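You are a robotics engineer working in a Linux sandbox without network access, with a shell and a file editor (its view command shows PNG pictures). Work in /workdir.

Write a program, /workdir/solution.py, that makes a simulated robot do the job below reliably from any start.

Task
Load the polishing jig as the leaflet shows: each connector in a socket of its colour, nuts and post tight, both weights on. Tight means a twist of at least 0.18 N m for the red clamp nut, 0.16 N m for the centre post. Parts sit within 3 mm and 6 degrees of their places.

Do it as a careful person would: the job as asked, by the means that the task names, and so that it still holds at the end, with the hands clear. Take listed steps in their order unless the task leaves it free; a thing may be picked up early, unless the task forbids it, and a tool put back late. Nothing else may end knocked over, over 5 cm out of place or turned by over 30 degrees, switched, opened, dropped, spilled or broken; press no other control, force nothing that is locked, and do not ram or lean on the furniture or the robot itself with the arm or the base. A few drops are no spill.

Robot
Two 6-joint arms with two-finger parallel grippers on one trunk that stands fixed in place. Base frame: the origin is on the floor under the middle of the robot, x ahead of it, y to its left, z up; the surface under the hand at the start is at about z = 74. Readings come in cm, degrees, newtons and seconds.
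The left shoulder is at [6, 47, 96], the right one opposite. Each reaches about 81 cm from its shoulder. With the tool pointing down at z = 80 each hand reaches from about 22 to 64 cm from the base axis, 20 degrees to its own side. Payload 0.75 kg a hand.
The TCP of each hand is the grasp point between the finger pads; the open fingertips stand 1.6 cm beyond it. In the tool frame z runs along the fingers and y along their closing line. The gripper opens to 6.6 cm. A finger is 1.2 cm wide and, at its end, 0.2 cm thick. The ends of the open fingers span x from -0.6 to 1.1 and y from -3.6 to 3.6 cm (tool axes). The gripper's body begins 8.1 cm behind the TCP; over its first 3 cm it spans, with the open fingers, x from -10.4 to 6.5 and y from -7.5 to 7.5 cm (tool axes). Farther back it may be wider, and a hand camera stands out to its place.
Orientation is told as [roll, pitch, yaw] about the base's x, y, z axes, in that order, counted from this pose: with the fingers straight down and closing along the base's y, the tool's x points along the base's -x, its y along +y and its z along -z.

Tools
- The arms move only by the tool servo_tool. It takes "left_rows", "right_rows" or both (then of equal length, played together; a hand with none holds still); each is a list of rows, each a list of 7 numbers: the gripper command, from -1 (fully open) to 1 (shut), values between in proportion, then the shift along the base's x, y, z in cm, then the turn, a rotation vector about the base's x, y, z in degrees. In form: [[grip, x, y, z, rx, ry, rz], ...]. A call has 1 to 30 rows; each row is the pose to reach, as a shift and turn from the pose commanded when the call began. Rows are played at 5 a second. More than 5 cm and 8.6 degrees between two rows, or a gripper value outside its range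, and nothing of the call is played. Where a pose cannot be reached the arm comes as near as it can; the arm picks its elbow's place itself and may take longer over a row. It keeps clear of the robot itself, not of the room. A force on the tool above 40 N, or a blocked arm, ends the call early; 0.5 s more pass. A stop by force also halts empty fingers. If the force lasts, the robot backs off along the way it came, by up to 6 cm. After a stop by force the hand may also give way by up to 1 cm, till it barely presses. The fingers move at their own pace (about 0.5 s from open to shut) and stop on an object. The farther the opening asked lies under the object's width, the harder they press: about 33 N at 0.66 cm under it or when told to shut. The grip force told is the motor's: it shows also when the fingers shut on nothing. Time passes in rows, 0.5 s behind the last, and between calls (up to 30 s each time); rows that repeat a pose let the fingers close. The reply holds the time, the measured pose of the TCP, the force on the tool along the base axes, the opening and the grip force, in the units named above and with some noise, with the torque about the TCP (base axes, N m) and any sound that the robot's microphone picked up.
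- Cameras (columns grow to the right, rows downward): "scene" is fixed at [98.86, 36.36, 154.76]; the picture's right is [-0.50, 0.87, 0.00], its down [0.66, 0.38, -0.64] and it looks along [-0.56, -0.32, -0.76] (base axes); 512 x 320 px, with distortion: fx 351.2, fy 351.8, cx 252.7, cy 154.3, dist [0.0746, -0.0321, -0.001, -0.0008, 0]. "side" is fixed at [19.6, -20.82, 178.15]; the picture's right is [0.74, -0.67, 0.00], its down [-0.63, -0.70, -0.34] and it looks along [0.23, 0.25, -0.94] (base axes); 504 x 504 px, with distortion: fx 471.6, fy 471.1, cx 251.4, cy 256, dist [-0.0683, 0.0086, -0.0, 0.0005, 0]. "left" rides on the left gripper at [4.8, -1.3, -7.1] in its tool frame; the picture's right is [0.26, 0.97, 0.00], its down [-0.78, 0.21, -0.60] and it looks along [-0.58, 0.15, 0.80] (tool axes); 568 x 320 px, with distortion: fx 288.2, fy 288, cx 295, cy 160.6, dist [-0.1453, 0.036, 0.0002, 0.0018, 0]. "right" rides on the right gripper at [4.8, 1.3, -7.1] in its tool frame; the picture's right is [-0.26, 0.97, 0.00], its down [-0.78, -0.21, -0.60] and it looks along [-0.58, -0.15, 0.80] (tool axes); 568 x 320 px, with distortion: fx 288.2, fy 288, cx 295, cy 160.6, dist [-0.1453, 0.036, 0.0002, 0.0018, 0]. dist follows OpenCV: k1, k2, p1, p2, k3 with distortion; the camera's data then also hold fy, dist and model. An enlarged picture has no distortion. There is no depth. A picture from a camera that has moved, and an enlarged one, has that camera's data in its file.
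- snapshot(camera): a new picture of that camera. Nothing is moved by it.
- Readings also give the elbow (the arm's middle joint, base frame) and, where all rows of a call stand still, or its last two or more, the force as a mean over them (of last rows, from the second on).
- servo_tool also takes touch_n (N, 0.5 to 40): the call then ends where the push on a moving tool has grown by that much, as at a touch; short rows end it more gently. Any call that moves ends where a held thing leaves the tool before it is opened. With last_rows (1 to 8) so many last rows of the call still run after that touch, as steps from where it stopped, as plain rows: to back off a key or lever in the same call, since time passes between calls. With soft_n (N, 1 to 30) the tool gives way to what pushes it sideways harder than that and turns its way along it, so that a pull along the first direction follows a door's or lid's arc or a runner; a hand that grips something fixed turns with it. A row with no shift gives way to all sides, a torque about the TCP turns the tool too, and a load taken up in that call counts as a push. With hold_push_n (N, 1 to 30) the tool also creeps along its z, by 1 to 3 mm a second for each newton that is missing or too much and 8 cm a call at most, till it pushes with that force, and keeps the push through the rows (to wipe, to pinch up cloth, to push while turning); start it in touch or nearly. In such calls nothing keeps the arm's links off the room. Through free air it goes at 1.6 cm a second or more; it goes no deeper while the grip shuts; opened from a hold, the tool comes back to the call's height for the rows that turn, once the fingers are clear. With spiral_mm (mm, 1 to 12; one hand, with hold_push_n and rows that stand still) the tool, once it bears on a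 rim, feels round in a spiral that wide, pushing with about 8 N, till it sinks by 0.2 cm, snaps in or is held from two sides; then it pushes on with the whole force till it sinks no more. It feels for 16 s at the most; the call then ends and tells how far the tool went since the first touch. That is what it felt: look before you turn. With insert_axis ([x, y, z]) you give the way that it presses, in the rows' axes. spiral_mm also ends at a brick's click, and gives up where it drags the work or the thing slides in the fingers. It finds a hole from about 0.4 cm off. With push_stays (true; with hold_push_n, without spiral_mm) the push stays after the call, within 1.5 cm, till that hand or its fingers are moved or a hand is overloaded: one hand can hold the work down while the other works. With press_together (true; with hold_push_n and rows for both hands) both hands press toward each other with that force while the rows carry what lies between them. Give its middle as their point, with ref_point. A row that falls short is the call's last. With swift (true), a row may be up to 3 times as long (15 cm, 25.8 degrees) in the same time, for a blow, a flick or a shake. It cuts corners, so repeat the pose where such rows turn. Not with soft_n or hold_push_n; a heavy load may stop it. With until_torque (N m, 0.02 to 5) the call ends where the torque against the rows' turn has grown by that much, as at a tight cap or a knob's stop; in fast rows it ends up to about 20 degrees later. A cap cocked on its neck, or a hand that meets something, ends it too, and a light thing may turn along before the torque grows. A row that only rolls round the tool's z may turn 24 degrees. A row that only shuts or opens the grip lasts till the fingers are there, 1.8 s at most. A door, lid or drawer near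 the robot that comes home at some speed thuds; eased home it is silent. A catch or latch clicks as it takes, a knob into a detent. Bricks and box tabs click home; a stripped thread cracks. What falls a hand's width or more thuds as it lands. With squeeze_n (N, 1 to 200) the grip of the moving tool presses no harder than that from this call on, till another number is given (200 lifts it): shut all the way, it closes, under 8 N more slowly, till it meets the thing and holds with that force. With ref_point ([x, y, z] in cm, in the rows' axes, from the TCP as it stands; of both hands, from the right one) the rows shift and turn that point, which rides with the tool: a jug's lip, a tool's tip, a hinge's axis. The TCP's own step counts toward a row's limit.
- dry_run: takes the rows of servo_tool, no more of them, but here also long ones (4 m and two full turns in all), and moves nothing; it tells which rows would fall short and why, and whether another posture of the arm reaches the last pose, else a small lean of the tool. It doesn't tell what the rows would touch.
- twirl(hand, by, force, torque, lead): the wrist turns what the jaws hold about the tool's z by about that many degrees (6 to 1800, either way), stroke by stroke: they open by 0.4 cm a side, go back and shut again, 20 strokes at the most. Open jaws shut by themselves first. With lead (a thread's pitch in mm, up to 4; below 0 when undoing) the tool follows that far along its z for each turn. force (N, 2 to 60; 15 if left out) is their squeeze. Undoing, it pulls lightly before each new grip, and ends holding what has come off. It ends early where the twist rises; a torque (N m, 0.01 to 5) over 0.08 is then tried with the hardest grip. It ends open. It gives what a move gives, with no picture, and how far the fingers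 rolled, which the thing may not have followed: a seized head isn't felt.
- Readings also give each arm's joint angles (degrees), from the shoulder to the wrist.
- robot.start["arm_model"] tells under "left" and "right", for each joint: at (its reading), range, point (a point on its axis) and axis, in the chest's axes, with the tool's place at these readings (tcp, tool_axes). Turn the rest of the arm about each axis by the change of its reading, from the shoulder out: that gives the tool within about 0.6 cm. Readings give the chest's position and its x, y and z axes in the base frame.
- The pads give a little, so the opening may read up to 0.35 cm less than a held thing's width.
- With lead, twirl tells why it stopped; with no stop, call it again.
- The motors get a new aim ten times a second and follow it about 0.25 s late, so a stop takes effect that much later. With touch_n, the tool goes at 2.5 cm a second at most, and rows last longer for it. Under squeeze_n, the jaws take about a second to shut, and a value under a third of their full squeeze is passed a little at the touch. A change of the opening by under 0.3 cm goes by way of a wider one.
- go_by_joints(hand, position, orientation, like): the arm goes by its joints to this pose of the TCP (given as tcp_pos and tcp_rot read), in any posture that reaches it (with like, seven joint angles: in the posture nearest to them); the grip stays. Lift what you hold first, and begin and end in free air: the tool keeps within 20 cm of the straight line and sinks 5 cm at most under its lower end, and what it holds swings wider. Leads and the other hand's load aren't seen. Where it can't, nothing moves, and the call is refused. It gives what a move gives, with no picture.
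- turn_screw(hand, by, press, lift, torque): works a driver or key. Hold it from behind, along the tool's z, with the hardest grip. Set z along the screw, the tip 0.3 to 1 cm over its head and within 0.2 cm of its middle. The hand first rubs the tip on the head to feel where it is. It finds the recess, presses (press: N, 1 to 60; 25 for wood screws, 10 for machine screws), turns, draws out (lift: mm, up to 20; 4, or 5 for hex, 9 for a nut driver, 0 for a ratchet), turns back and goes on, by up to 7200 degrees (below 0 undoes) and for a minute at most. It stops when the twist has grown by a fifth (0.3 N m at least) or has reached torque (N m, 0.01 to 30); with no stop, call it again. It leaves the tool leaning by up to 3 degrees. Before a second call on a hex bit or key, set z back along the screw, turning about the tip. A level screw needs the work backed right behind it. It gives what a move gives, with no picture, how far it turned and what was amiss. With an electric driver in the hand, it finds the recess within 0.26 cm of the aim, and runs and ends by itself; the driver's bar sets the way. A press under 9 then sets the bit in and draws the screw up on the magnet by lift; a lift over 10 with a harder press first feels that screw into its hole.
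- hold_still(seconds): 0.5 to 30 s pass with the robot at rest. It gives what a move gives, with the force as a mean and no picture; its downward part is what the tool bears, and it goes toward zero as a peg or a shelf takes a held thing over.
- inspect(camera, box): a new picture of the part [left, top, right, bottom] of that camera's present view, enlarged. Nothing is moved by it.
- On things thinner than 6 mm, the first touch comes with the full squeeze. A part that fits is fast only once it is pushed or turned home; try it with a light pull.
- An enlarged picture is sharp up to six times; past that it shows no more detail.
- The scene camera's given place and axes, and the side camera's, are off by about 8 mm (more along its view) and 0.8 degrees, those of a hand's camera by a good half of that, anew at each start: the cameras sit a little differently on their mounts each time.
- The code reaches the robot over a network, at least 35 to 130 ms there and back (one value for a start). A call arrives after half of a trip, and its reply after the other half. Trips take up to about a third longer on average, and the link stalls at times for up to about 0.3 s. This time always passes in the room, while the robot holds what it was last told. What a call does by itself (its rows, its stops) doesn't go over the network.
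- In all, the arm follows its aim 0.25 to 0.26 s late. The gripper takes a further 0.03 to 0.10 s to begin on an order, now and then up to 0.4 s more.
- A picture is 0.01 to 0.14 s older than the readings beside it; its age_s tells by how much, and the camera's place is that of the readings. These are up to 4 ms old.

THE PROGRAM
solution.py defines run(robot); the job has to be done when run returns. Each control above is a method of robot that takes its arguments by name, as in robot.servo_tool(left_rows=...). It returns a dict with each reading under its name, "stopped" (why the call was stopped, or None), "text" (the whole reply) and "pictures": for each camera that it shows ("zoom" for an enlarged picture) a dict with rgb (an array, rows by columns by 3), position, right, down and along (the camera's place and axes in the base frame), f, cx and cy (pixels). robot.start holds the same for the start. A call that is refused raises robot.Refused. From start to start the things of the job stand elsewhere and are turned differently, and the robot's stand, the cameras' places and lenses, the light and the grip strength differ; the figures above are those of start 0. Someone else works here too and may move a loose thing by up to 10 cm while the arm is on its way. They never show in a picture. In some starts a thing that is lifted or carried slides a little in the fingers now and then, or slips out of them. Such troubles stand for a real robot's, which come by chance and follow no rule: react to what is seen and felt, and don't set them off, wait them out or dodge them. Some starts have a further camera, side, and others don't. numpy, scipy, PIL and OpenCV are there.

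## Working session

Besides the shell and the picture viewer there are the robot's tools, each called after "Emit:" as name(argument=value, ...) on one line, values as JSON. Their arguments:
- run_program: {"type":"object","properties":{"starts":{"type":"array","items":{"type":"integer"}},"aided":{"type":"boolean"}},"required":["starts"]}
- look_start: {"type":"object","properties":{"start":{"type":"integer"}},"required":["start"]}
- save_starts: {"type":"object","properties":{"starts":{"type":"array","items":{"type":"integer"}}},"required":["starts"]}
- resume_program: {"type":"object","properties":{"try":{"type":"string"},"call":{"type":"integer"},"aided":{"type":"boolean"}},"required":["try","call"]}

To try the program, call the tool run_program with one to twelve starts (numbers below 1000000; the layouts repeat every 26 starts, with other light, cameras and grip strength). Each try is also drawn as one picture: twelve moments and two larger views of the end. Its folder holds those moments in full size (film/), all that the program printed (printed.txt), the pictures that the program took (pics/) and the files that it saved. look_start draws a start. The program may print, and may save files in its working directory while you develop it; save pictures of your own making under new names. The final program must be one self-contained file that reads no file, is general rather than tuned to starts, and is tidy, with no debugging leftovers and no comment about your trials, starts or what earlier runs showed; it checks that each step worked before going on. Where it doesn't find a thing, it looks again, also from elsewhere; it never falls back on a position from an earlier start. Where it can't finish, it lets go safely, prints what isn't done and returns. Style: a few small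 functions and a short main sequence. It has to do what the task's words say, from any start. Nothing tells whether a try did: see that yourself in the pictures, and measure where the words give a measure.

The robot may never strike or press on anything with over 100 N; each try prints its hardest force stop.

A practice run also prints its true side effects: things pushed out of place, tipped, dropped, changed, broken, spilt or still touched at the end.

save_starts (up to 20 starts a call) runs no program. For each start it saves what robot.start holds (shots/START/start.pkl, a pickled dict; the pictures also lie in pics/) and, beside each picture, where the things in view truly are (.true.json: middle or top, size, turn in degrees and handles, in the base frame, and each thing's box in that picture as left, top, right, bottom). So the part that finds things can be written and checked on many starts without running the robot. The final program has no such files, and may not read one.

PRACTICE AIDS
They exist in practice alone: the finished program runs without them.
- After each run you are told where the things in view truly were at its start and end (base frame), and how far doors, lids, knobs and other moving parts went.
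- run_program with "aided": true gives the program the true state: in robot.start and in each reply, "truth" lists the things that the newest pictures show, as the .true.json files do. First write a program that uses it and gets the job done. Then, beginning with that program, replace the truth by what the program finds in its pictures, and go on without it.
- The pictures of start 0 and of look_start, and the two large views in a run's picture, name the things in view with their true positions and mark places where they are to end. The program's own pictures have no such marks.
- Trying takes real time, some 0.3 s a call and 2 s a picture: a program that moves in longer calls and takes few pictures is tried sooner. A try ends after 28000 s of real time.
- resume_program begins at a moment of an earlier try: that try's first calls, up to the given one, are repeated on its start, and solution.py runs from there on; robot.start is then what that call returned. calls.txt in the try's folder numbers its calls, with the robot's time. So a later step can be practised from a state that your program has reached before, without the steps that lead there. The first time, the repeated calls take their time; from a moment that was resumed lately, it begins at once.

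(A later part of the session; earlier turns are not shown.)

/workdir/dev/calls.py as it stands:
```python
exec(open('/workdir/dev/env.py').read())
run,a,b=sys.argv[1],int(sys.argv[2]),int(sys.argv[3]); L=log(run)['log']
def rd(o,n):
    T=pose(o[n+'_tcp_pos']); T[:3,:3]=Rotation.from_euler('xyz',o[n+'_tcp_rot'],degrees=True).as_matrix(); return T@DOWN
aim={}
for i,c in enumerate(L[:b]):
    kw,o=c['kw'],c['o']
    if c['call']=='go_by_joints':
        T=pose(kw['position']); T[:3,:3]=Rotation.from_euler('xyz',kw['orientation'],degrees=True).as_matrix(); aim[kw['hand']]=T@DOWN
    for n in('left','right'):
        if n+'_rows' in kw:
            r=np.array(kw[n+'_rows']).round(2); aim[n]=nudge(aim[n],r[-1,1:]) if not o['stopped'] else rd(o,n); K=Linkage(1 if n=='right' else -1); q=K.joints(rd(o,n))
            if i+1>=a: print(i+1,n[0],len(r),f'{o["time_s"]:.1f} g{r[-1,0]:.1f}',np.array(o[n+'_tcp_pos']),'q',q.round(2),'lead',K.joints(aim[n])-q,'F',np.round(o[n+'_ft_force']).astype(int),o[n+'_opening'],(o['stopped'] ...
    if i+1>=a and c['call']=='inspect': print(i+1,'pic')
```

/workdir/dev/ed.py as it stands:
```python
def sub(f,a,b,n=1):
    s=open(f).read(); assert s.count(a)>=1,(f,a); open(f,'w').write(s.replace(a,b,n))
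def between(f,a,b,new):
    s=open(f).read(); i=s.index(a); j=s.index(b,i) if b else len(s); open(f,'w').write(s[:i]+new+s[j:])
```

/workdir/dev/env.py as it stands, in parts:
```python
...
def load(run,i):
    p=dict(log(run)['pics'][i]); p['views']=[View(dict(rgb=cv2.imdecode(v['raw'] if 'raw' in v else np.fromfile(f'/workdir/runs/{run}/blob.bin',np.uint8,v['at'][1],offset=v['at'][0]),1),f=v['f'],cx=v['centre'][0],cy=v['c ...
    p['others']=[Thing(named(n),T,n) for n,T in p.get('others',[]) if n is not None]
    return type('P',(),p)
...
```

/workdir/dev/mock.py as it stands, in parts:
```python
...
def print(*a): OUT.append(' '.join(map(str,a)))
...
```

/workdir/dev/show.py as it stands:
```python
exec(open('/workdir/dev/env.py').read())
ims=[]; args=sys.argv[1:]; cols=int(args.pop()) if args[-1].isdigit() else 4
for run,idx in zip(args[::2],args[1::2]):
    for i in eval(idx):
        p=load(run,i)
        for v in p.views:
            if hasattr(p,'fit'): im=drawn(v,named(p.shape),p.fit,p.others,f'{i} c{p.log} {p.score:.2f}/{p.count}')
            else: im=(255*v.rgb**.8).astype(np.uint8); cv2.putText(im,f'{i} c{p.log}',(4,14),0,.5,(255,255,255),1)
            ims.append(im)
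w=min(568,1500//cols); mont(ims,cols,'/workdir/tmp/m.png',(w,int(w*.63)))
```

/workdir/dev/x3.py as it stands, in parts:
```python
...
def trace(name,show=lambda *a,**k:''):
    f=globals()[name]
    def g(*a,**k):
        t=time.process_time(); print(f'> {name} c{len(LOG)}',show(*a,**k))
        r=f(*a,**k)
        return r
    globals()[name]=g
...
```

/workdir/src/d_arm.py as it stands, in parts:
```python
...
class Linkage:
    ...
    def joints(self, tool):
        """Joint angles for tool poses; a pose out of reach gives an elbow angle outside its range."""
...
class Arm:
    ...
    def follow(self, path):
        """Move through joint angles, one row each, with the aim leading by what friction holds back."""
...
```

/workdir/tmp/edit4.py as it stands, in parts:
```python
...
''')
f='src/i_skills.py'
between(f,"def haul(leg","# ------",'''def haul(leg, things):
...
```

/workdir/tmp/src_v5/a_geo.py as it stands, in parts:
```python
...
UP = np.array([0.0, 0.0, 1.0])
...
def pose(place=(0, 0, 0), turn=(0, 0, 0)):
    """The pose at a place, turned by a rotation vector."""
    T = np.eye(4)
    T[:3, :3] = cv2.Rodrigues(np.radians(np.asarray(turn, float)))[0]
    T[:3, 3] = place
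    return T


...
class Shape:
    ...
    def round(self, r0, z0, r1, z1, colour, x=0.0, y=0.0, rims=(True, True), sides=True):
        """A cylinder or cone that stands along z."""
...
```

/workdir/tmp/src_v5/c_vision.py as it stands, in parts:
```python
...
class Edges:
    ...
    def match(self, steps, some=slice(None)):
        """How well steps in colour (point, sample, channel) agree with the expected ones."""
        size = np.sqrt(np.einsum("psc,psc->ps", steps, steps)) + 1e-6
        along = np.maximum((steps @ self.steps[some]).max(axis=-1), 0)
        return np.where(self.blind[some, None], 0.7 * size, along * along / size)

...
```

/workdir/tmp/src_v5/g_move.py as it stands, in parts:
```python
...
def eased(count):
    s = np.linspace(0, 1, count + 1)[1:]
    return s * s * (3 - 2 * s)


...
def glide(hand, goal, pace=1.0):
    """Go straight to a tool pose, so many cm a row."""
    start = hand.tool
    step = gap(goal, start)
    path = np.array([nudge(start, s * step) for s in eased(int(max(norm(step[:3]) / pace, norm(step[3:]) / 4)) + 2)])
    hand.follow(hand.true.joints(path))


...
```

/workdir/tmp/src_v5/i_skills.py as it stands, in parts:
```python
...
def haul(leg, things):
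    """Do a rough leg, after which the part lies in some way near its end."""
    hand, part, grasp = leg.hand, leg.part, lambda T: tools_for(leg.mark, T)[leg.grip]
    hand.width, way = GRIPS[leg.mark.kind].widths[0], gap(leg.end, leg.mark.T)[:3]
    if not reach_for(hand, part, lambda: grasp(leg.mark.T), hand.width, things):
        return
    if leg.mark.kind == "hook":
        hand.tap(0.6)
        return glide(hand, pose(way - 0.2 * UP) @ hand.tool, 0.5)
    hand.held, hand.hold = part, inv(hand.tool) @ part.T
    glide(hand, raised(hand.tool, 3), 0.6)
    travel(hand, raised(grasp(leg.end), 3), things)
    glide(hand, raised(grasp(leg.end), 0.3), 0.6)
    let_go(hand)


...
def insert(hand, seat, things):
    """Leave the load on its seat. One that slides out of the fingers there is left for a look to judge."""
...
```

```bash
cd /workdir; grep -v "overview\|THINGS" runs/029_start15/trace.txt | awk '/== a blue/{p=1} p' | cut -c1-170 | head -50; python3 dev/tw.py 029 | cut -c1-220
```

```text
== a blue connector c123 t222.8
  < clearing_leg c123 ('bar', array([ 70.67, -18.11,  74.8 ]), True)
> haul c123 right bar az300 sl50 [67.7  -9.61 74.8 ] 18.7
    #86 c126 bar* 0.82/305 [ 0.09  0.12 -0.01  0.07 -0.06  0.08]
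    #87 c128 bar* 0.89/304 [-0.01  0.05  0.02  0.01  0.   -0.04]
> recover c139 
> survey c144 ['bar']
    #89 c148 bar* 0.99/303 [ 0.22  0.02 -0.02  0.03 -0.1   2.09]
    #90 c148 bar* 0.45/293 [0.   0.53 0.   0.01 0.02 2.1 ]
  < clearing_leg c149 ('bar', array([ 70.97, -18.45,  74.8 ]), True)
> haul c149 right bar az285 sl45 [67.89 -9.99 74.8 ] 15.6
    #91 c152 bar* 0.78/308 [ 0.01  0.04 -0.05  0.03  0.25  0.17]
    #92 c154 bar* 0.80/311 [0.01 0.02 0.02 0.01 0.02 0.07]
> recover c165 
> survey c170 ['bar']
    #94 c174 bar* 0.99/303 [ 0.22  0.05 -0.04  0.04 -0.09 -0.59]
    #95 c174 bar* 0.45/293 [-0.07  0.58  0.06 -0.02  0.01 -0.63]
  < clearing_leg c175 ('bar', array([ 70.98, -18.63,  74.8 ]), True)
> haul c175 right bar az285 sl45 [ 67.89 -10.18  74.8 ] 14.6
    #96 c178 bar* 0.77/308 [ 0.08  0.04 -0.04  0.03  0.27  0.23]
    #97 c180 bar* 0.83/311 [-0.    0.02  0.01  0.04 -0.01  0.07]
> recover c188 
> survey c193 ['bar']
    #99 c197 bar* 1.00/303 [ 0.16  0.08 -0.05  0.05 -0.11  2.72]
    #100 c197 bar* 0.45/293 [-0.09  0.61  0.    0.01  0.03  2.75]
  < clearing_leg c198 ('bar', array([ 71.13, -18.55,  74.8 ]), True)
> haul c198 right bar az285 sl45 [ 67.95 -10.13  74.8 ] 14.7
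    #101 c201 bar* 0.77/309 [ 0.02  0.01 -0.05  0.05  0.27  0.25]
    #102 c203 bar* 0.81/311 [0.02 0.03 0.01 0.08 0.03 0.22]
> recover c212 
> survey c217 ['bar']
    #104 c221 bar* 0.99/304 [ 0.19  0.04 -0.03  0.03 -0.1   0.02]
    #105 c221 bar* 0.44/293 [-0.07  0.56  0.03  0.01  0.03  0.04]
  < clearing_leg c222 ('bar', array([ 71.13, -18.57,  74.8 ]), True)
> haul c222 right bar az285 sl45 [ 67.94 -10.15  74.8 ] 14.6
    #106 c225 bar* 0.80/309 [ 0.04  0.02 -0.04 -0.01  0.27  0.13]
    #107 c227 bar* 0.82/311 [0.   0.02 0.03 0.15 0.01 0.3 ]
> recover c233 
> survey c238 ['bar']
    #109 c242 bar* 0.99/304 [ 0.2   0.1  -0.05  0.05 -0.08  0.08]
    #110 c242 bar* 0.46/293 [-0.11  0.64  0.05 -0.02  0.01  0.05]
  < clearing_leg c243 ('bar', array([ 71.08, -18.63,  74.8 ]), True)
> haul c243 right bar az285 sl45 [ 67.91 -10.21  74.8 ] 14.4
    #111 c246 bar* 0.77/308 [ 0.04  0.09 -0.03  0.04  0.26  0.24]
    #112 c248 bar* 0.85/311 [ 0.01  0.01 -0.01  0.15  0.05  0.41]
> recover c256 
> survey c261 ['bar']
    #114 c265 bar* 0.99/304 [ 0.16  0.01 -0.05  0.05 -0.1  -0.28]
    #115 c265 bar* 0.46/293 [-0.11  0.53  0.02  0.    0.01 -0.41]
  < clearing_leg c266 ('bar', array([ 71.1, -18.6,  74.8]), True)
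029_start4
   nut at the blue co right,40,105,-30 n=15 small=4 free 0.05..0.13 last 0.05 0.06 0.12 0.13 0.14 | 0.27 0.26 0.42 | 0.29 0.53 g 0.5 0.39 0.27 0.12 0.04 0.02
   nut at the beige c right,30,105,-30 n=15 small=3 free 0.04..0.12 last 0.05 0.05 0.09 0.13 0.19 | 0.20 0.38 0.42 | 0.22 0.39 0.42 g 0.51 0.36 0.24 0.16 -0.02 0.01
   nut at the teal co right,5,75,-60 n=15 small=1 free 0.02..0.08 last 0.11 | 0.26 | 0.39 0.26 0.28 0.43 g 0.62 0.47 0.38 0.25 0.16 0.11
   centre post c1222  right,25,105,-30 n=12 small=4 free 0.01..0.11 last 0.01 0.09 0.08 0.04 0.06 | 0.07 0.25 0.43 | 0.38 0.41 0.53 g 0.49 0.29 0.12 -0.0 -0.07
029_start6
   nut at the blue co right,40,90,-15 n=18 small=5 free 0.05..0.15 last 0.02 0.03 0.07 0.09 0.09 | 0.05 0.10 0.18 0.27 0.39 | 0.33 0.23 0.30 0.40 0.23 g 0.48 0.31 0.21 0.09 -0.04
   nut at the beige c left,35,15,-105 n=16 small=2 free 0.03..0.13 last 0.08 | 0.06 0.10 0.19 0.24 0.34 | 0.27 0.21 0.37 0.29 0.27 g 0.51 0.38 0.24 0.12 0.02 0.01
   nut at the teal co right,15,105,-30 n=15 small=4 free 0.01..0.11 last 0.02 0.04 0.06 0.06 0.09 | 0.26 0.30 0.19 0.30 0.27 | 0.32 0.18 0.26 0.37 0.18 g 0.49 0.34 0.24 0.12 -0.03 -0.06
   centre post c1190  right,35,105,-15 n=13 small=1 free 0.08..0.13 last 0.09 | 0.03 0.17 0.33 0.37 0.46 | 0.53 g 0.51 0.32 0.16 0.02 0.02
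029_start8
   nut at the blue co left,40,0,-90 n=21 small=4 free 0.03..0.11 last 0.09 0.05 0.05 0.06 0.09 | 0.11 0.10 0.26 0.36 0.33 | 0.29 0.27 0.40 0.18 0.41 g 0.51 0.38 0.25 0.14 0.01 0.01
   nut at the beige c left,30,15,-120 n=15 small=2 free 0.05..0.13 last 0.03 0.06 0.08 0.14 0.12 | 0.38 0.20 0.33 0.35 0.28 | 0.42 g 0.51 0.37 0.26 0.15 0.0 0.02
   nut at the teal co right,35,105,-15 n=16 small=4 free 0.05..0.13 last 0.03 0.03 0.04 0.06 0.14 | 0.09 0.03 0.09 0.20 0.42 | 0.21 0.38 0.32 0.31 0.44 g 0.53 0.4 0.24 0.07 -0.01 0.05
   centre post c1034  left,40,15,-105 n=13 small=1 free 0.07..0.15 last 0.10 | 0.13 0.10 0.22 0.32 0.48 | 0.47 g 0.51 0.31 0.17 0.02 -0.0
029_start10
   nut at the blue co left,40,0,-90 n=21 small=1 free 0.06..0.14 last 0.11 | 0.13 0.11 0.11 0.24 0.44 | 0.50 g 0.52 0.4 0.24 0.17 0.04 0.05
   nut at the beige c left,25,30,-105 n=15 small=3 free 0.03..0.12 last -0.01 0.05 0.09 0.08 0.11 | 0.22 0.32 0.43 | 0.33 0.49 g 0.53 0.38 0.28 0.16 0.02 0.03
   nut at the teal co right,35,105,-15 n=16 small=2 free 0.04..0.13 last 0.03 0.07 0.11 0.11 0.12 | 0.05 0.11 0.22 0.29 0.51 | 0.48 g 0.5 0.35 0.21 0.11 0.0 0.0
   centre post c1264  left,40,15,-105 n=13 small=0 free 0.04..0.14 last 0.09 | 0.45 | 0.50 g 0.54 0.37 0.22 0.02 0.05
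029_start12
   nut at the blue co left,45,15,-90 n=19 small=4 free 0.05..0.12 last 0.06 -0.01 0.09 0.25 0.30 | 0.28 0.38 0.23 0.30 0.44 | 0.30 0.12 0.32 0.38 0.31 g 0.53 0.35 0.25 0.14 -0.0 0.03
   nut at the beige c left,25,30,-105 n=15 small=3 free 0.06..0.11 last 0.07 0.06 0.05 0.06 0.16 | 0.18 0.26 0.36 0.19 0.33 | 0.22 0.27 0.23 0.28 0.34 g 0.56 0.39 0.29 0.16 0.04 0.06
   nut at the teal co left,40,15,-105 n=17 small=4 free 0.04..0.15 last 0.05 0.11 0.23 0.31 0.31 | 0.31 0.24 0.32 0.40 0.21 | 0.24 0.25 0.31 0.31 0.29 g 0.52 0.38 0.23 0.12 0.01 0.02
   centre post c1172  left,40,15,-90 n=15 small=2 free 0.06..0.13 last 0.08 0.05 0.08 0.07 0.09 | 0.37 0.41 0.23 0.33 0.42 | 0.52 g 0.48 0.33 0.16 -0.0 -0.02
029_start13
   nut at the blue co right,45,75,0 n=25 small=5 free 0.06..0.12 last 0.11 0.01 0.07 0.07 0.10 | 0.10 0.09 0.21 0.26 0.40 | 0.40 0.26 0.20 0.39 0.24 g 0.49 0.37 0.23 0.12 -0.02 -0.03
   nut at the beige c left,40,0,-90 n=21 small=3 free 0.03..0.13 last 0.02 0.04 0.05 0.04 0.07 | 0.06 0.07 0.19 0.28 0.40 | 0.28 0.29 0.22 0.33 0.32 g 0.51 0.39 0.26 0.14 0.03 0.01
   nut at the teal co right,35,105,-15 n=16 small=3 free 0.04..0.15 last 0.02 0.04 0.07 0.09 0.13 | 0.06 0.13 0.22 0.34 0.36 | 0.25 0.35 0.23 0.30 0.37 g 0.51 0.33 0.23 0.11 0.02 -0.02
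   centre post c1284  right,45,90,-15 n=15 small=2 free 0.06..0.15 last 0.07 0.09 0.09 0.10 0.14 | 0.24 0.35 0.34 0.46 | 0.49 g 0.49 0.3 0.17 0.01 -0.01
029_start15
029_start16
   nut at the blue co right,30,105,-30 n=15 small=3 free 0.01..0.12 last 0.04 0.02 0.09 0.11 0.12 | 0.24 0.39 0.18 0.36 0.29 | 0.31 0.43 g 0.51 0.36 0.24 0.15 0.02 0.01
   nut at the beige c right,30,105,-30 n=15 small=3 free 0.06..0.12 last 0.07 0.03 0.08 0.06 0.20 | 0.30 0.21 0.32 0.33 0.25 | 0.21 0.26 0.41 0.21 0.31 g 0.54 0.38 0.25 0.15 0.03 0.02
   nut at the teal co right,5,60,-75 n=15 small=3 free 0.02..0.08 last 0.04 0.05 0.03 0.10 0.18 | 0.35 0.21 0.32 0.32 0.20 | 0.22 0.25 0.39 0.23 0.31 g 0.52 0.37 0.26 0.15 0.03 0.03
   centre post c1164  right,15,105,-30 n=12 small=3 free 0.01..0.09 last 0.02 0.04 0.05 0.05 0.06 | 0.34 0.39 0.26 0.40 0.34 | 0.29 0.36 0.40 0.35 0.44 g 0.5 0.3 0.16 0.02 0.0
```

```bash
cd /workdir && python3 dev/calls.py 029_start15 126 140 | cut -c1-260; python3 dev/calls.py 029_start15 152 166 | cut -c1-260; python3 dev/show.py 029_start15 '[86,87,91,92]' 2
```

```text
126 pic
127 r 6 238.6 g0.6 [ 65.79 -11.4   78.11] q [ 25.03  61.52  56.23  53.14  25.81 -67.06] lead [ 0.25 -0.3  -1.09 -0.61  0.04  0.65] F [-7 -3  3] 1.31 
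128 pic
129 r 6 240.5 g0.6 [67.11 -9.84 76.43] q [ 26.05  68.44  45.22  45.47  27.4  -58.14] lead [ 0.09 -0.46 -0.93 -0.52  0.46  0.49] F [-9 -4  3] 1.31 
130 r 3 241.6 g0.6 [67.08 -9.88 76.35] q [ 26.05  68.53  44.97  44.55  27.74 -57.2 ] lead [-0.   -2.15 -0.13  0.28 -0.15 -0.33] F [-1  0  0] 1.31 
131 r 2 243.0 g1.0 [67.06 -9.83 76.43] q [ 26.07  68.41  45.16  45.09  27.64 -57.76] lead [-0.02 -2.03 -0.32 -0.26 -0.05  0.23] F [ 5  2 -3] 0.0 
132 r 1 244.0 g1.0 [67.1  -9.85 76.42] q [ 26.08  68.39  45.27  45.14  27.34 -58.09] lead [-0.03 -0.47 -0.4  -0.27  0.22  0.52] F [-1  1  1] 0.0 
133 r 1 244.8 g1.0 [67.06 -9.88 76.35] q [ 26.06  68.4   45.35  45.18  27.42 -58.23] lead [-0.01 -0.34 -0.5  -0.32  0.16  0.67] F [ 1 -1  1] 0.0 
134 r 1 245.5 g1.0 [67.01 -9.87 76.21] q [ 26.07  68.54  45.3   45.22  27.49 -58.28] lead [-0.02 -0.37 -0.42 -0.33  0.08  0.7 ] F [-1 -1  2] 0.0 
135 r 1 246.3 g1.0 [67.02 -9.9  76.16] q [ 26.06  68.56  45.37  45.27  27.36 -58.04] lead [-0.01 -0.3  -0.46 -0.39  0.21  0.46] F [0 0 1] 0.0 
136 r 1 247.1 g1.0 [66.97 -9.93 75.94] q [ 26.06  68.76  45.3   45.15  27.41 -57.84] lead [-0.01 -0.35 -0.44 -0.3   0.16  0.29] F [-7 -4  5] 0.0 
137 r 1 247.8 g1.0 [66.97 -9.92 75.94] q [ 26.03  68.74  45.45  45.77  27.28 -58.59] lead [ 0.02 -0.22 -0.57 -0.9   0.29  1.01] F [0 0 3] 0.0 
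138 r 1 248.6 g1.0 [66.98 -9.92 75.93] q [ 26.05  68.87  45.03  44.86  27.64 -57.34] lead [-0.   -0.22 -0.18 -0.   -0.06 -0.22] F [-8 -1  7] 0.0 
139 r 20 253.2 g1.0 [ 70.03 -18.2   76.12] q [ 17.07  67.98  46.89  53.07  33.18 -70.97] lead [-0.17 -0.51 -0.33  0.31 -0.04 -0.05] F [-3 -1  3] 0.0 
152 pic
153 r 6 285.7 g0.6 [ 65.81 -11.78  78.09] q [ 29.11  59.81  56.48  13.36  21.24 -17.3 ] lead [ 0.22  0.03 -1.8  -0.76  0.8   0.94] F [-7 -4  2] 1.3 
154 pic
155 r 6 287.7 g0.6 [ 67.33 -10.74  76.21] q [ 29.35  67.05  45.28  10.43  25.22 -14.1 ] lead [ 0.16 -0.18 -1.59 -0.14  0.66  0.3 ] F [-10  -6   3] 1.3 
156 r 3 288.8 g0.6 [ 67.43 -10.61  76.39] q [ 29.37  67.07  45.13  10.87  24.89 -14.48] lead [-0.01 -2.08 -0.19  0.1  -0.23 -0.09] F [ 6  4 -2] 1.3 
157 r 1 289.6 g0.6 [ 67.38 -10.66  76.32] q [ 29.37  67.08  45.09  10.61  25.2  -14.32] lead [ 0.   -2.1  -0.3  -0.12  0.01  0.3 ] F [ 5  3 -2] 1.3 
158 r 2 290.8 g1.0 [ 67.35 -10.66  76.31] q [ 29.35  67.03  45.22  10.9   25.15 -14.6 ] lead [ 0.02 -2.04 -0.44 -0.41  0.06  0.58] F [ 7  3 -3] 0.0 
159 r 1 291.5 g1.0 [ 67.31 -10.63  76.23] q [ 29.35  67.13  45.12  11.14  25.27 -14.74] lead [ 0.02 -0.61 -0.31 -0.64 -0.08  0.71] F [-5 -2  2] 0.0 
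160 r 1 292.3 g1.0 [ 67.28 -10.61  76.18] q [ 29.34  67.11  45.31  11.61  25.05 -15.34] lead [ 0.03 -0.46 -0.52 -1.09  0.15  1.3 ] F [0 1 1] 0.0 
161 r 1 293.1 g1.0 [ 67.34 -10.88  75.96] q [ 29.29  67.31  45.11  10.    25.39 -13.7 ] lead [ 0.07 -0.54 -0.33  0.51 -0.18 -0.34] F [-7 -4  2] 0.0 
162 r 1 293.9 g1.0 [ 67.32 -10.83  75.78] q [ 29.34  67.57  44.94  10.05  25.3  -13.64] lead [ 0.03 -0.69 -0.15  0.46 -0.09 -0.4 ] F [-10  -3   4] 0.0 
163 r 1 294.6 g1.0 [ 67.3  -10.82  75.77] q [ 29.34  67.55  45.01  10.12  25.26 -13.63] lead [ 0.02 -0.54 -0.24  0.38 -0.05 -0.4 ] F [-4 -3  4] 0.0 
164 r 1 295.4 g1.0 [ 67.31 -10.81  75.77] q [ 29.35  67.59  44.92  10.1   25.31 -13.61] lead [ 0.02 -0.47 -0.12  0.4  -0.11 -0.43] F [-4 -3  3] 0.0 
165 r 20 300.0 g1.0 [ 70.25 -18.91  75.96] q [ 20.51  65.    50.29  26.88  24.85 -35.66] lead [-0.29 -2.87 -0.74  0.2   0.72 -0.26] F [ 9  4 -4] 0.0 
```

View /workdir/tmp/m.png

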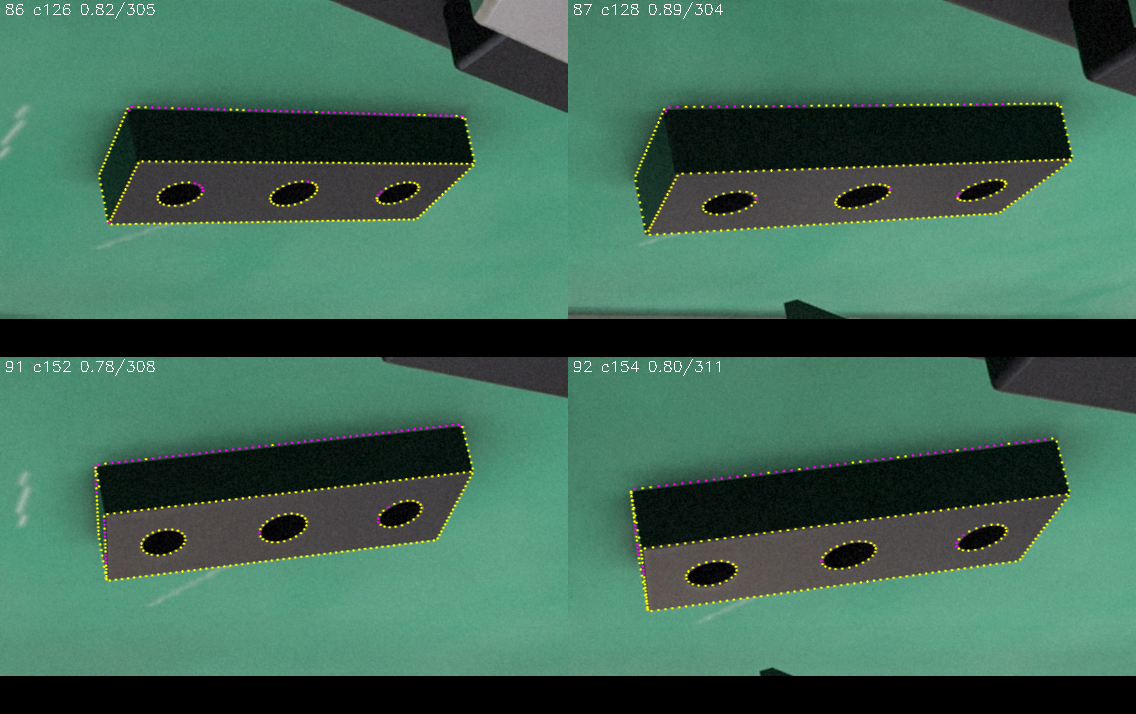

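```bash
cd /workdir && python3 - <<'EOF'
import sys; sys.path.insert(0,'dev')
from ed import *
sub('src/i_skills.py',"""        return glide(hand, pose(way - 0.2 * UP) @ hand.tool, 0.5)
""","""        return hand.follow(hand.true.joints(np.array([pose(s * way - UP) @ hand.tool for s in eased(25)])))
""")
EOF
cat > dev/sum.py <<'EOF'
import sys,re,glob
for d in sorted(glob.glob(f'/workdir/runs/{sys.argv[1]}_*'),key=lambda d:int(d.split('start')[1])):
    out=[]; cur=None; low=[]; phase=''
    for l in open(d+'/trace.txt'):
        if l.startswith('=='):
            w=l.split(); cur=[(w[2][:2] if w[1]=='a' else w[2][:3]),'']; out.append(cur)
        if cur is None: continue
        if l.startswith('> '): phase=l.split()[1]
        if l.startswith('> pick'): cur[1]+=l.split()[3][0].upper()
        if l.startswith('> set_down'): cur[1]+='>'
        if l.startswith('> haul'): cur[1]+='H'
        if '< peck' in l: cur[1]+='.'
        if '< sink' in l:
            z=float(l.split('[')[1].replace(']','').split()[2]); cur[1]+=('' if abs(z)<.2 else f'({z:.2f})')
        if '< stands' in l and 'False' in l: cur[1]+='F'
        if '< gauge' in l and 'None' in l: cur[1]+='n'
        if l.startswith('Trouble'): cur[1]+='!'
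        m=re.match(r'\s+#(\d+) c(\d+) (\S+) ([\d.]+)/(\d+)',l)
        if m and phase not in('survey','recover') and float(m[4])<.55: low.append(f'#{m[1]}{m[3]}{m[4]}/{m[5]}')
    print(d.split('_')[-1],*[a+':'+b for a,b in out]); print('     low',*low[:14],len(low))
EOF
python3 dev/sum.py 029
```

```text
start4 bl:R.. bl:L.......... be:L.... be:L... te:L... te:L>R... bar:R. bar:R. bar:R. nut:R. nut:R. nut:R. cen:R. low:R. upp:R.
     low #111jig*0.46/1018 #114jig*0.47/993 #117jig*0.47/1018 #120jig*0.47/988 #123jig*0.46/1015 #126jig*0.47/994 #129jig*0.47/1016 #132jig*0.47/991 #135jig*0.47/1017 #138jig*0.48/994 #141jig*0.47/1017 #144jig*0.47/996 #147jig*0.47/1018 #150jig*0.48/993 45
start6 bl:L>R... bl:L... be:L..... be:L.. te:L. te:L. bar:R!R. bar:L. bar:L. nut:R. nut:R. nut:R. cen:R. low:R. upp:R.
     low #91jig*0.40/877 #94jig*0.39/858 #97jig*0.39/869 #100jig*0.38/859 #103jig*0.38/863 #106jig*0.40/855 #109jig*0.54/900 #118jig*0.13/995 #121jig*0.09/1073 #124jig*0.10/1075 #127jig*0.10/1073 #130jig*0.10/1073 #133jig*0.09/1073 #136jig*0.09/1073 70
start8 bl:L.. bl:L. be:L. be:L. te:L. te:L. bar:L. bar:L!L. bar:L. nut:R. nut:R. nut:R. cen:R. low:R. upp:R.
     low #191bar*0.00/269 #237jig*0.00/0 #372jig*0.00/0 #386jig*0.00/0 4
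start10 bl:L........ bl:L.... be:L. be:L. te:L... te:L........ bar:L. bar:R. bar:L. nut:L. nut:R. nut:R!R. cen:R. low:R. upp:R.
     low #382nut**0.49/355 #385nut**0.51/344 #413nut*0.00/278 #500jig*0.00/0 #514jig*0.00/0 5
start12 bl:L... bl:L. be:LLLL. be:L. te:L... te:L... bar:L. bar:L. bar:L.. nut:L!HL. nut:L. nut:R. cen:R>L!L. low:L. upp:R.
     low #269nut*0.02/288 #369jig*0.15/710 #372jig*0.15/687 #375jig*0.14/688 #378jig*0.15/685 #462weight**0.51/355 #469jig*0.00/0 #471jig*0.22/642 #474jig*0.22/659 #476jig*0.00/0 #477jig*0.22/674 11
start13 bl:L>R..... bl:L.. be:L..... be:L.. te:L.. te:L..(0.28) bar:R. bar:L. bar:L!L. nut:R. nut:R. nut:R. cen:R. low:R. upp:R.
     low #139jig*0.06/995 #142jig*0.05/973 #145jig*0.06/1017 #148jig*0.04/961 #151jig*0.07/1002 #160jig*0.06/998 #163jig*0.06/969 #166jig*0.06/988 #169jig*0.05/980 #172jig*0.06/1002 #175jig*0.06/962 #178jig*0.06/994 #181jig*0.05/973 #184jig*0.06/990 62
start15 bl:HHHHHHH
     low 0
start16 bl:R>R.. bl:L. be:L... be:L.(0.89).. te:L.. te:L>R. bar:R. bar:L. bar:L!L. nut:RR. nut:R. nut:R. cen:R. low:R. upp:R.
     low 0
```

```bash
cd /workdir && for r in 4 6 13; do echo == $r; grep "jig\* " runs/029_start$r/trace.txt | awk '{print $1,$4}' | tr '\n' ' ' | cut -c1-1500; echo; done; python3 dev/show.py 029_start6 '[91,118]' 2; cp tmp/m.png tmp/a.png; python3 dev/show.py 029_start4 '[111,114]' 2; cp tmp/m.png tmp/b.png;  python3 dev/show.py 029_start13 '[139,160]' 2; python3 -c "
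import cv2,numpy as np
I=[cv2.imread('/workdir/tmp/'+n+'.png') for n in 'abm']; w=max(i.shape[1] for i in I)
cv2.imwrite('/workdir/tmp/m.png',np.vstack([np.pad(i,((0,0),(0,w-i.shape[1]),(0,0))) for i in I]))"
```

```text
== 4
#3 0.95/1059 #4 0.91/1089 #5 0.92/1054 #6 0.95/1054 #7 0.96/1074 #8 0.92/1065 #12 0.91/1061 #13 0.89/1094 #14 0.93/1086 #15 0.92/1078 #16 0.93/1058 #17 0.92/1057 #18 0.62/1058 #71 0.95/1042 #72 0.90/924 #73 0.91/819 #74 0.93/1049 #75 0.93/1022 #76 0.88/993 #77 0.90/1041 #78 0.91/1018 #79 0.90/1041 #80 0.91/1064 #81 0.89/1049 #82 0.86/981 #87 0.91/801 #88 0.93/452 #90 0.90/881 #93 0.88/832 #96 0.91/859 #99 0.89/835 #101 0.96/478 #102 0.90/878 #108 0.94/547 #109 0.96/366 #111 0.46/1018 #114 0.47/993 #117 0.47/1018 #120 0.47/988 #123 0.46/1015 #126 0.47/994 #129 0.47/1016 #132 0.47/991 #135 0.47/1017 #138 0.48/994 #141 0.47/1017 #144 0.47/996 #147 0.47/1018 #150 0.48/993 #153 0.48/1017 #156 0.48/994 #159 0.48/1018 #162 0.49/993 #165 0.49/1012 #168 0.49/990 #170 0.98/448 #171 0.50/993 #177 0.94/524 #178 0.96/443 #180 0.51/994 #183 0.50/970 #186 0.50/990 #189 0.51/964 #192 0.51/994 #195 0.49/970 #198 0.51/994 #201 0.49/969 #203 0.97/691 #204 0.49/970 #210 0.97/536 #211 0.96/555 #213 0.49/959 #216 0.48/928 #219 0.50/958 #222 0.49/929 #225 0.49/958 #228 0.48/926 #230 0.96/758 #231 0.49/928 #237 0.96/612 #238 0.95/505 #240 0.44/836 #243 0.42/805 #246 0.45/831 #249 0.43/802 #252 0.45/840 #255 0.42/793 #257 0.97/545 #258 0.49/909 #269 0.93/417 #270 0.95/533 #272 0.88/827 #275 0.90/806 #278 0.91/832 #281 0.91/809 #284 0.93/829 #287 0.90/803 #289 0.94/536 #290 0.92/894 #295 0.96/481 #296 0.96/418 #298 0.92/874 #301 0.89/866 #303 0.95/447 #304 0.91/852 #309 0.93/586 #310 0.92/497 #312 0.8

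== 6
#3 0.94/1066 #4 0.96/1088 #5 0.93/1044 #6 0.95/1055 #7 0.97/1098 #8 0.92/1063 #12 0.93/1079 #13 0.93/1090 #14 0.95/1072 #15 0.93/1098 #16 0.95/1090 #17 0.92/1058 #18 0.08/1092 #67 0.95/1045 #68 0.89/1043 #69 0.93/1067 #70 0.94/1061 #71 0.94/1046 #72 0.83/994 #73 0.92/1042 #74 0.93/1026 #75 0.93/1044 #76 0.93/1084 #77 0.92/1058 #78 0.87/990 #88 0.97/726 #89 0.92/562 #91 0.40/877 #94 0.39/858 #97 0.39/869 #100 0.38/859 #103 0.38/863 #106 0.40/855 #108 0.91/602 #109 0.54/900 #115 0.96/729 #116 0.97/349 #118 0.13/995 #121 0.09/1073 #124 0.10/1075 #127 0.10/1073 #130 0.10/1073 #133 0.09/1073 #135 0.97/387 #136 0.09/1073 #142 0.93/768 #143 0.93/804 #145 0.10/1073 #148 0.10/1094 #151 0.10/1094 #154 0.09/1091 #157 0.11/1073 #160 0.10/1074 #163 0.09/1090 #166 0.09/1073 #169 0.09/1091 #172 0.09/1073 #174 0.94/886 #175 0.10/1093 #181 0.97/582 #182 0.96/716 #184 0.10/1091 #187 0.09/1061 #190 0.09/1094 #193 0.09/1057 #195 0.98/848 #196 0.09/1047 #202 0.95/744 #203 0.96/646 #205 0.09/1003 #208 0.09/990 #210 0.98/643 #211 0.09/1043 #217 0.95/629 #218 0.97/443 #220 0.10/940 #223 0.11/906 #225 0.99/439 #226 0.10/988 #244 0.92/590 #245 0.93/425 #247 0.24/735 #250 0.26/682 #252 0.94/480 #253 0.14/841 #258 0.99/452 #259 0.95/533 #261 0.11/949 #264 0.11/998 #266 0.94/757 #267 0.10/995 #272 0.90/615 #273 0.93/461 #275 0.10/958 #278 0.12/773 #280 0.95/479 #281 0.14/630 #286 0.87/525 #287 0.94/204 #289 0.41/528 #292 0.37/542 #295 0.83/475 #297 0.95/185 #298 0.89/721 #300 0.87/580 #301 0.89/245 #302 

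== 13
#3 0.94/1066 #4 0.93/1074 #5 0.92/1036 #6 0.95/1085 #7 0.97/1093 #8 0.94/1058 #12 0.91/1083 #13 0.91/1072 #14 0.94/1086 #15 0.93/1077 #16 0.97/1055 #17 0.92/1054 #18 0.08/1082 #76 0.95/1041 #77 0.91/910 #78 0.92/919 #79 0.97/1064 #80 0.94/1040 #81 0.86/1002 #82 0.91/1039 #83 0.93/1019 #84 0.93/1057 #85 0.93/1063 #86 0.90/1041 #87 0.87/980 #97 0.91/789 #98 0.96/477 #100 0.55/880 #103 0.56/861 #106 0.57/905 #109 0.56/887 #112 0.58/914 #115 0.56/869 #118 0.59/927 #121 0.57/865 #124 0.58/912 #127 0.56/873 #129 0.99/491 #130 0.74/854 #136 0.93/651 #137 0.99/160 #139 0.06/995 #142 0.05/973 #145 0.06/1017 #148 0.04/961 #150 0.99/296 #151 0.07/1002 #157 0.93/654 #158 0.94/564 #160 0.06/998 #163 0.06/969 #166 0.06/988 #169 0.05/980 #172 0.06/1002 #175 0.06/962 #178 0.06/994 #181 0.05/973 #184 0.06/990 #187 0.06/968 #189 0.96/766 #190 0.06/966 #196 0.96/608 #197 0.96/649 #199 0.07/953 #202 0.07/925 #205 0.07/940 #208 0.07/918 #210 0.98/809 #211 0.06/935 #217 0.98/615 #218 0.95/479 #220 0.07/815 #223 0.07/757 #226 0.07/795 #229 0.08/721 #231 0.99/724 #232 0.07/919 #238 0.92/593 #239 0.96/321 #241 0.08/649 #244 0.08/586 #247 0.08/637 #250 0.09/573 #252 0.96/477 #253 0.07/880 #258 0.96/653 #259 0.99/149 #261 0.92/848 #264 0.94/761 #266 0.97/367 #267 0.94/739 #272 0.95/425 #273 0.94/351 #275 0.06/845 #278 0.05/812 #280 0.94/612 #281 0.07/800 #290 0.91/444 #291 0.94/372 #293 0.07/645 #296 0.08/545 #298 0.93/434 #299 0.08/711 #304 0.89/521 #305 0.96/110 #307 0.69/679 #310 0.63/666 #313 0.86/
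```

View /workdir/tmp/m.png

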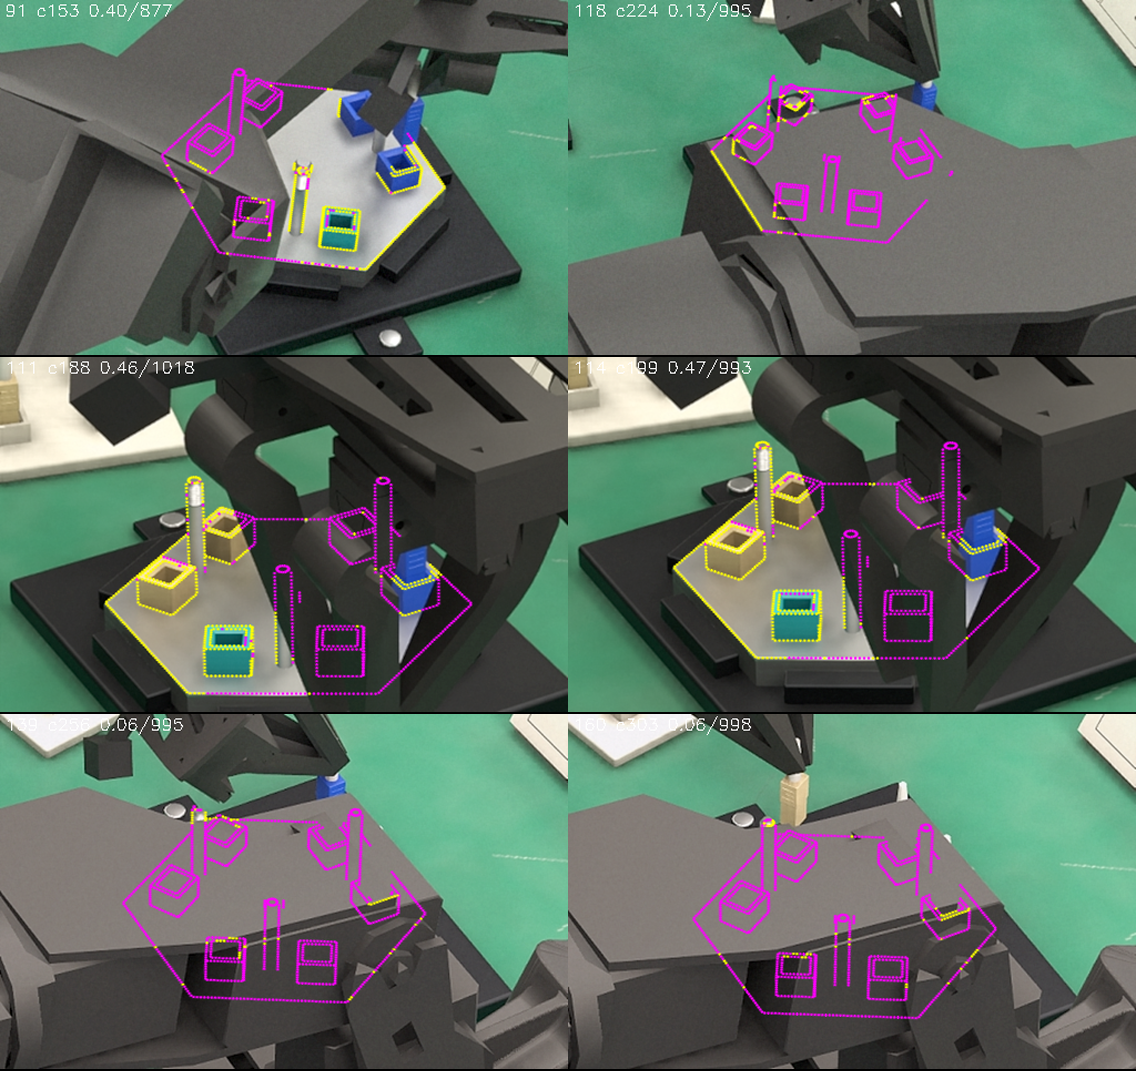

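```bash
cd /workdir && python3 - <<'EOF'
import pickle,glob,numpy as np
np.set_printoptions(precision=0,suppress=True)
for d in sorted(glob.glob('shots/*'),key=lambda d:int(d.split('/')[1])):
    s=pickle.load(open(d+'/start.pkl','rb')); P=s['pictures']
    print(d[6:],np.array(P['scene']['position']),round(P['scene']['f']),P['scene']['rgb'].shape[:2],'side',np.array(P['side']['position']) if 'side' in P else None, round(P['side']['f']) if 'side' in P else '')
EOF
python3 dev/show.py 029_start13 '[18,19,20,21]' 2
```

```text
0 [ 99.  36. 155.] 351 (320, 512) side [ 20. -21. 178.] 472
1 [  9. -72. 148.] 423 (320, 512) side [ 16. -12. 182.] 452
2 [111.  32. 152.] 339 (320, 512) side [ -7.   8. 210.] 628
3 [ 35. -78. 151.] 364 (320, 512) side [ 27. -16. 186.] 447
4 [  -1. -108.  151.] 436 (320, 512) side [ 58.  -8. 175.] 514
5 [ 23. -65. 153.] 358 (320, 512) side [ 68. -31. 176.] 426
6 [ 12. -70. 155.] 318 (320, 512) side [-11. -28. 206.] 622
7 [ -5.  59. 185.] 436 (320, 512) side [ 26. -31. 173.] 509
8 [ 93. -61. 141.] 387 (320, 512) side [ 25. -21. 177.] 539
9 [ 10. -82. 140.] 436 (320, 512) side [  6. -23. 176.] 424
10 [109. -58. 174.] 436 (320, 512) side [ 23.  -9. 174.] 477
11 [ 30.  64. 137.] 436 (320, 512) side [ 62. -13. 183.] 494
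12 [ 20.  83. 138.] 417 (320, 512) side [ 28. -12. 177.] 449
13 [  -3. -107.  187.] 436 (320, 512) side [ 25. -45. 191.] 581
14 [ 81. -29. 164.] 338 (320, 512) side [ 27.  14. 179.] 404
15 [ 22.  31. 166.] 436 (320, 512) side [  6. -28. 209.] 565
16 [ 71.  59. 136.] 367 (320, 512) side [ 18.  -9. 170.] 548
17 [ 14.  95. 162.] 436 (320, 512) side [ 30. -29. 177.] 518
18 [ 19. -64. 147.] 382 (320, 512) side [ 21.  -5. 173.] 527
19 [ 18. -81. 138.] 398 (320, 512) side [ -4.  -8. 208.] 585
20 [ 26. -74. 142.] 348 (320, 512) side [ 55.  -7. 185.] 412
21 [ 18.  84. 168.] 436 (320, 512) side [ 57. -10. 182.] 454
22 [ 72. -75. 141.] 412 (320, 512) side [ 20.  10. 182.] 430
23 [ 30. -44. 159.] 324 (320, 512) side [ 31.  24. 173.] 478
24 [  7. -94. 163.] 436 (320, 512) side [ 59.  -1. 177.] 410
25 [ 15. -98. 162.] 436 (320, 512) side [ 63. -28. 174.] 429
```

```bash
cd /workdir && awk '/== a blue/{p++} p==1' runs/029_start10/trace.txt | sed 's/  */ /g; s/\[ /[/g' | cut -c1-120 | head -70
```

```text
== a blue connector c137 t256.7
 < clearing_leg c137 None
 < next_leg c137 cpu 37
> pick c137 left blue az210 sl30 [42.97 28.42 74.69] tilt 0
 #92 c141 rack* 0.88/587 [0.01 0.14 -0.02 0.57 -0.12 0.08]
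 #93 c142 blue* 0.94/168 [0.03 -0.09 -0.04 -0.67 -0.18 0.01]
 #94 c144 blue* 0.95/169 [0.01 -0.03 -0.01 -0. -0. -0.06]
 #95 c154 blue* 0.91/169 [0.03 0. 0.02 0.02 -0.04 -1.92]
> insert c154 a blue connector az-82
 #96 c156 jig* 0.96/729 [-0.03 0.04 -0.09 0.05 0.08 0.01]
 #97 c158 jig* 0.97/372 [0.01 -0.05 0.02 -0.05 0.02 -0.06]
 #98 c159 blue* 0.94/177 [-0.02 0.03 0.02 -0.39 -0.42 0.14]
 #99 c160 jig* 0.92/887 [-0.04 0.06 -0.02 -0.07 -0.13 0.06]
 #100 c160 blue** 0.86/344 [0.01 -0.02 -0.02 0.23 0.19 0.14]
 < peck c168 [-0.07 -0.09 0.1 0.17 0.02 0.16]
 #101 c169 blue* 0.94/178 [-0.02 0.03 0.03 -0.21 -0.26 -0.04]
 #102 c170 jig* 0.92/835 [-0. 0. -0.01 -0.03 -0.04 -0.01]
 #103 c170 blue** 0.91/343 [-0.05 0.05 -0.05 1.83 1.66 0.4 ]
 < miss_of c170 [0.11 1.18]
 #104 c172 blue* 0.95/176 [0.05 -0.06 0.04 -1.72 -1.56 -0.77]
 #105 c173 jig* 0.91/864 [-0. 0. -0.01 -0.01 -0.01 -0. ]
 #106 c173 blue** 0.84/345 [0.01 -0.01 -0.02 0.17 0.16 -0.14]
 < peck c179 [-0.01 -0.03 -0.13 -0.3 -0.6 0.41]
 #107 c180 blue* 0.95/148 [-0.02 0.02 0.03 -0.31 -0.3 0.11]
 #108 c181 jig* 0.92/839 [0. -0. 0. 0.01 -0.01 -0. ]
 #109 c181 blue** 0.91/282 [0.01 -0.01 -0.02 0.31 0.26 0.31]
 < miss_of c181 [0.04 0.97]
 #110 c183 blue* 0.93/177 [0.01 0. 0.03 -0.5 -0.53 -0.59]
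 #111 c184 jig* 0.91/870 [-0. 0. -0. -0.01 0.01 0.01]
 #112 c184 blue** 0.84/347 [0.03 -0.03 -0.04 0.37 0.31 -0.05]
 < peck c195 [-0.01 0.06 -0.02 0.3 0.01 0.14]
 #113 c196 blue* 0.95/152 [-0.02 0.03 0.04 -0.4 -0.36 -0.35]
 #114 c197 jig* 0.92/849 [0. -0. 0. 0.01 -0.01 -0. ]
 #115 c197 blue** 0.91/294 [0.02 -0.02 -0.04 0.46 0.4 0.47]
 < miss_of c197 [0.11 1.08]
 #116 c199 blue* 0.94/177 [-0.02 0.02 0.04 -0.39 -0.29 0.07]
 #117 c200 jig* 0.91/903 [-0. 0. -0. 0.01 0.02 0.01]
 #118 c200 blue** 0.85/345 [0.02 -0.02 -0.03 0.23 0.2 0.2 ]
 < peck c207 [0. -0.02 -0.06 0.18 0.16 -0.17]
 #119 c208 blue* 0.95/151 [-0.02 0.02 0.03 -0.27 -0.23 -0.18]
 #120 c209 jig* 0.92/842 [0. 0. -0. -0. -0.01 -0.01]
 #121 c209 blue** 0.94/289 [0.02 -0.02 -0.04 0.43 0.38 0.33]
 < miss_of c209 [0.06 1.03]
 #122 c211 blue* 0.95/177 [-0.01 0.02 0.04 -0.45 -0.43 -0.73]
 #123 c212 jig* 0.91/869 [-0. 0. -0. -0.01 0. 0.01]
 #124 c212 blue** 0.84/346 [0.02 -0.03 -0.04 0.29 0.31 -0.31]
 < peck c218 [0.01 0.02 -0.13 0.17 0.18 0.43]
 #125 c219 blue* 0.96/147 [-0.02 0.02 0.04 -0.24 -0.33 0.08]
 #126 c220 jig* 0.92/835 [0. -0. 0. 0.01 0. -0. ]
 #127 c220 blue** 0.93/280 [0.01 -0.01 -0.03 0.33 0.27 0.31]
 < miss_of c220 [0.05 0.96]
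 #128 c222 blue* 0.92/178 [-0.01 0.02 0.03 -0.48 -0.43 -0.46]
 #129 c223 jig* 0.91/868 [-0. 0. -0. -0.01 -0.01 0. ]
 #130 c223 blue** 0.85/344 [0.03 -0.04 -0.05 0.32 0.25 0.15]
 < peck c236 [-0.03 -0.09 -0.11 -0.04 0.29 -0.28]
 #131 c237 blue* 0.95/149 [-0.04 0.04 0.05 -0.16 -0.07 0. ]
 #132 c238 jig* 0.92/843 [0. -0. 0.01 0. 0.01 0. ]
 #133 c238 blue** 0.92/286 [0.01 -0.01 -0.02 0.19 0.21 0.08]
 < miss_of c238 [0.04 1.01]
 #134 c240 blue* 0.92/178 [-0.02 0.02 0.03 -0.42 -0.37 -0.27]
 #135 c241 jig* 0.91/878 [-0. 0. -0.01 -0. 0. -0. ]
 #136 c241 blue** 0.86/344 [0.03 -0.03 -0.05 0.33 0.29 0.05]
 < peck c247 [0.03 -0.02 -0.05 0.08 -0.06 0.53]
 #137 c248 blue* 0.95/152 [-0.02 0.02 0.03 -0.14 -0.15 -0.1 ]
 #138 c249 jig* 0.92/837 [0. -0. 0. -0.01 -0.01 -0.01]
 #139 c249 blue** 0.92/289 [0.01 -0.01 -0.03 0.29 0.33 -0.19]
 < miss_of c249 [0.07 1.05]
 #140 c251 blue* 0.95/177 [-0. 0.01 0.04 -0.57 -0.72 0.25]
 #141 c252 jig* 0.91/854 [-0. 0. 0. -0. -0. 0.]
 #142 c252 blue** 0.87/345 [0.02 -0.02 -0.03 0.26 0.22 0.09]
```

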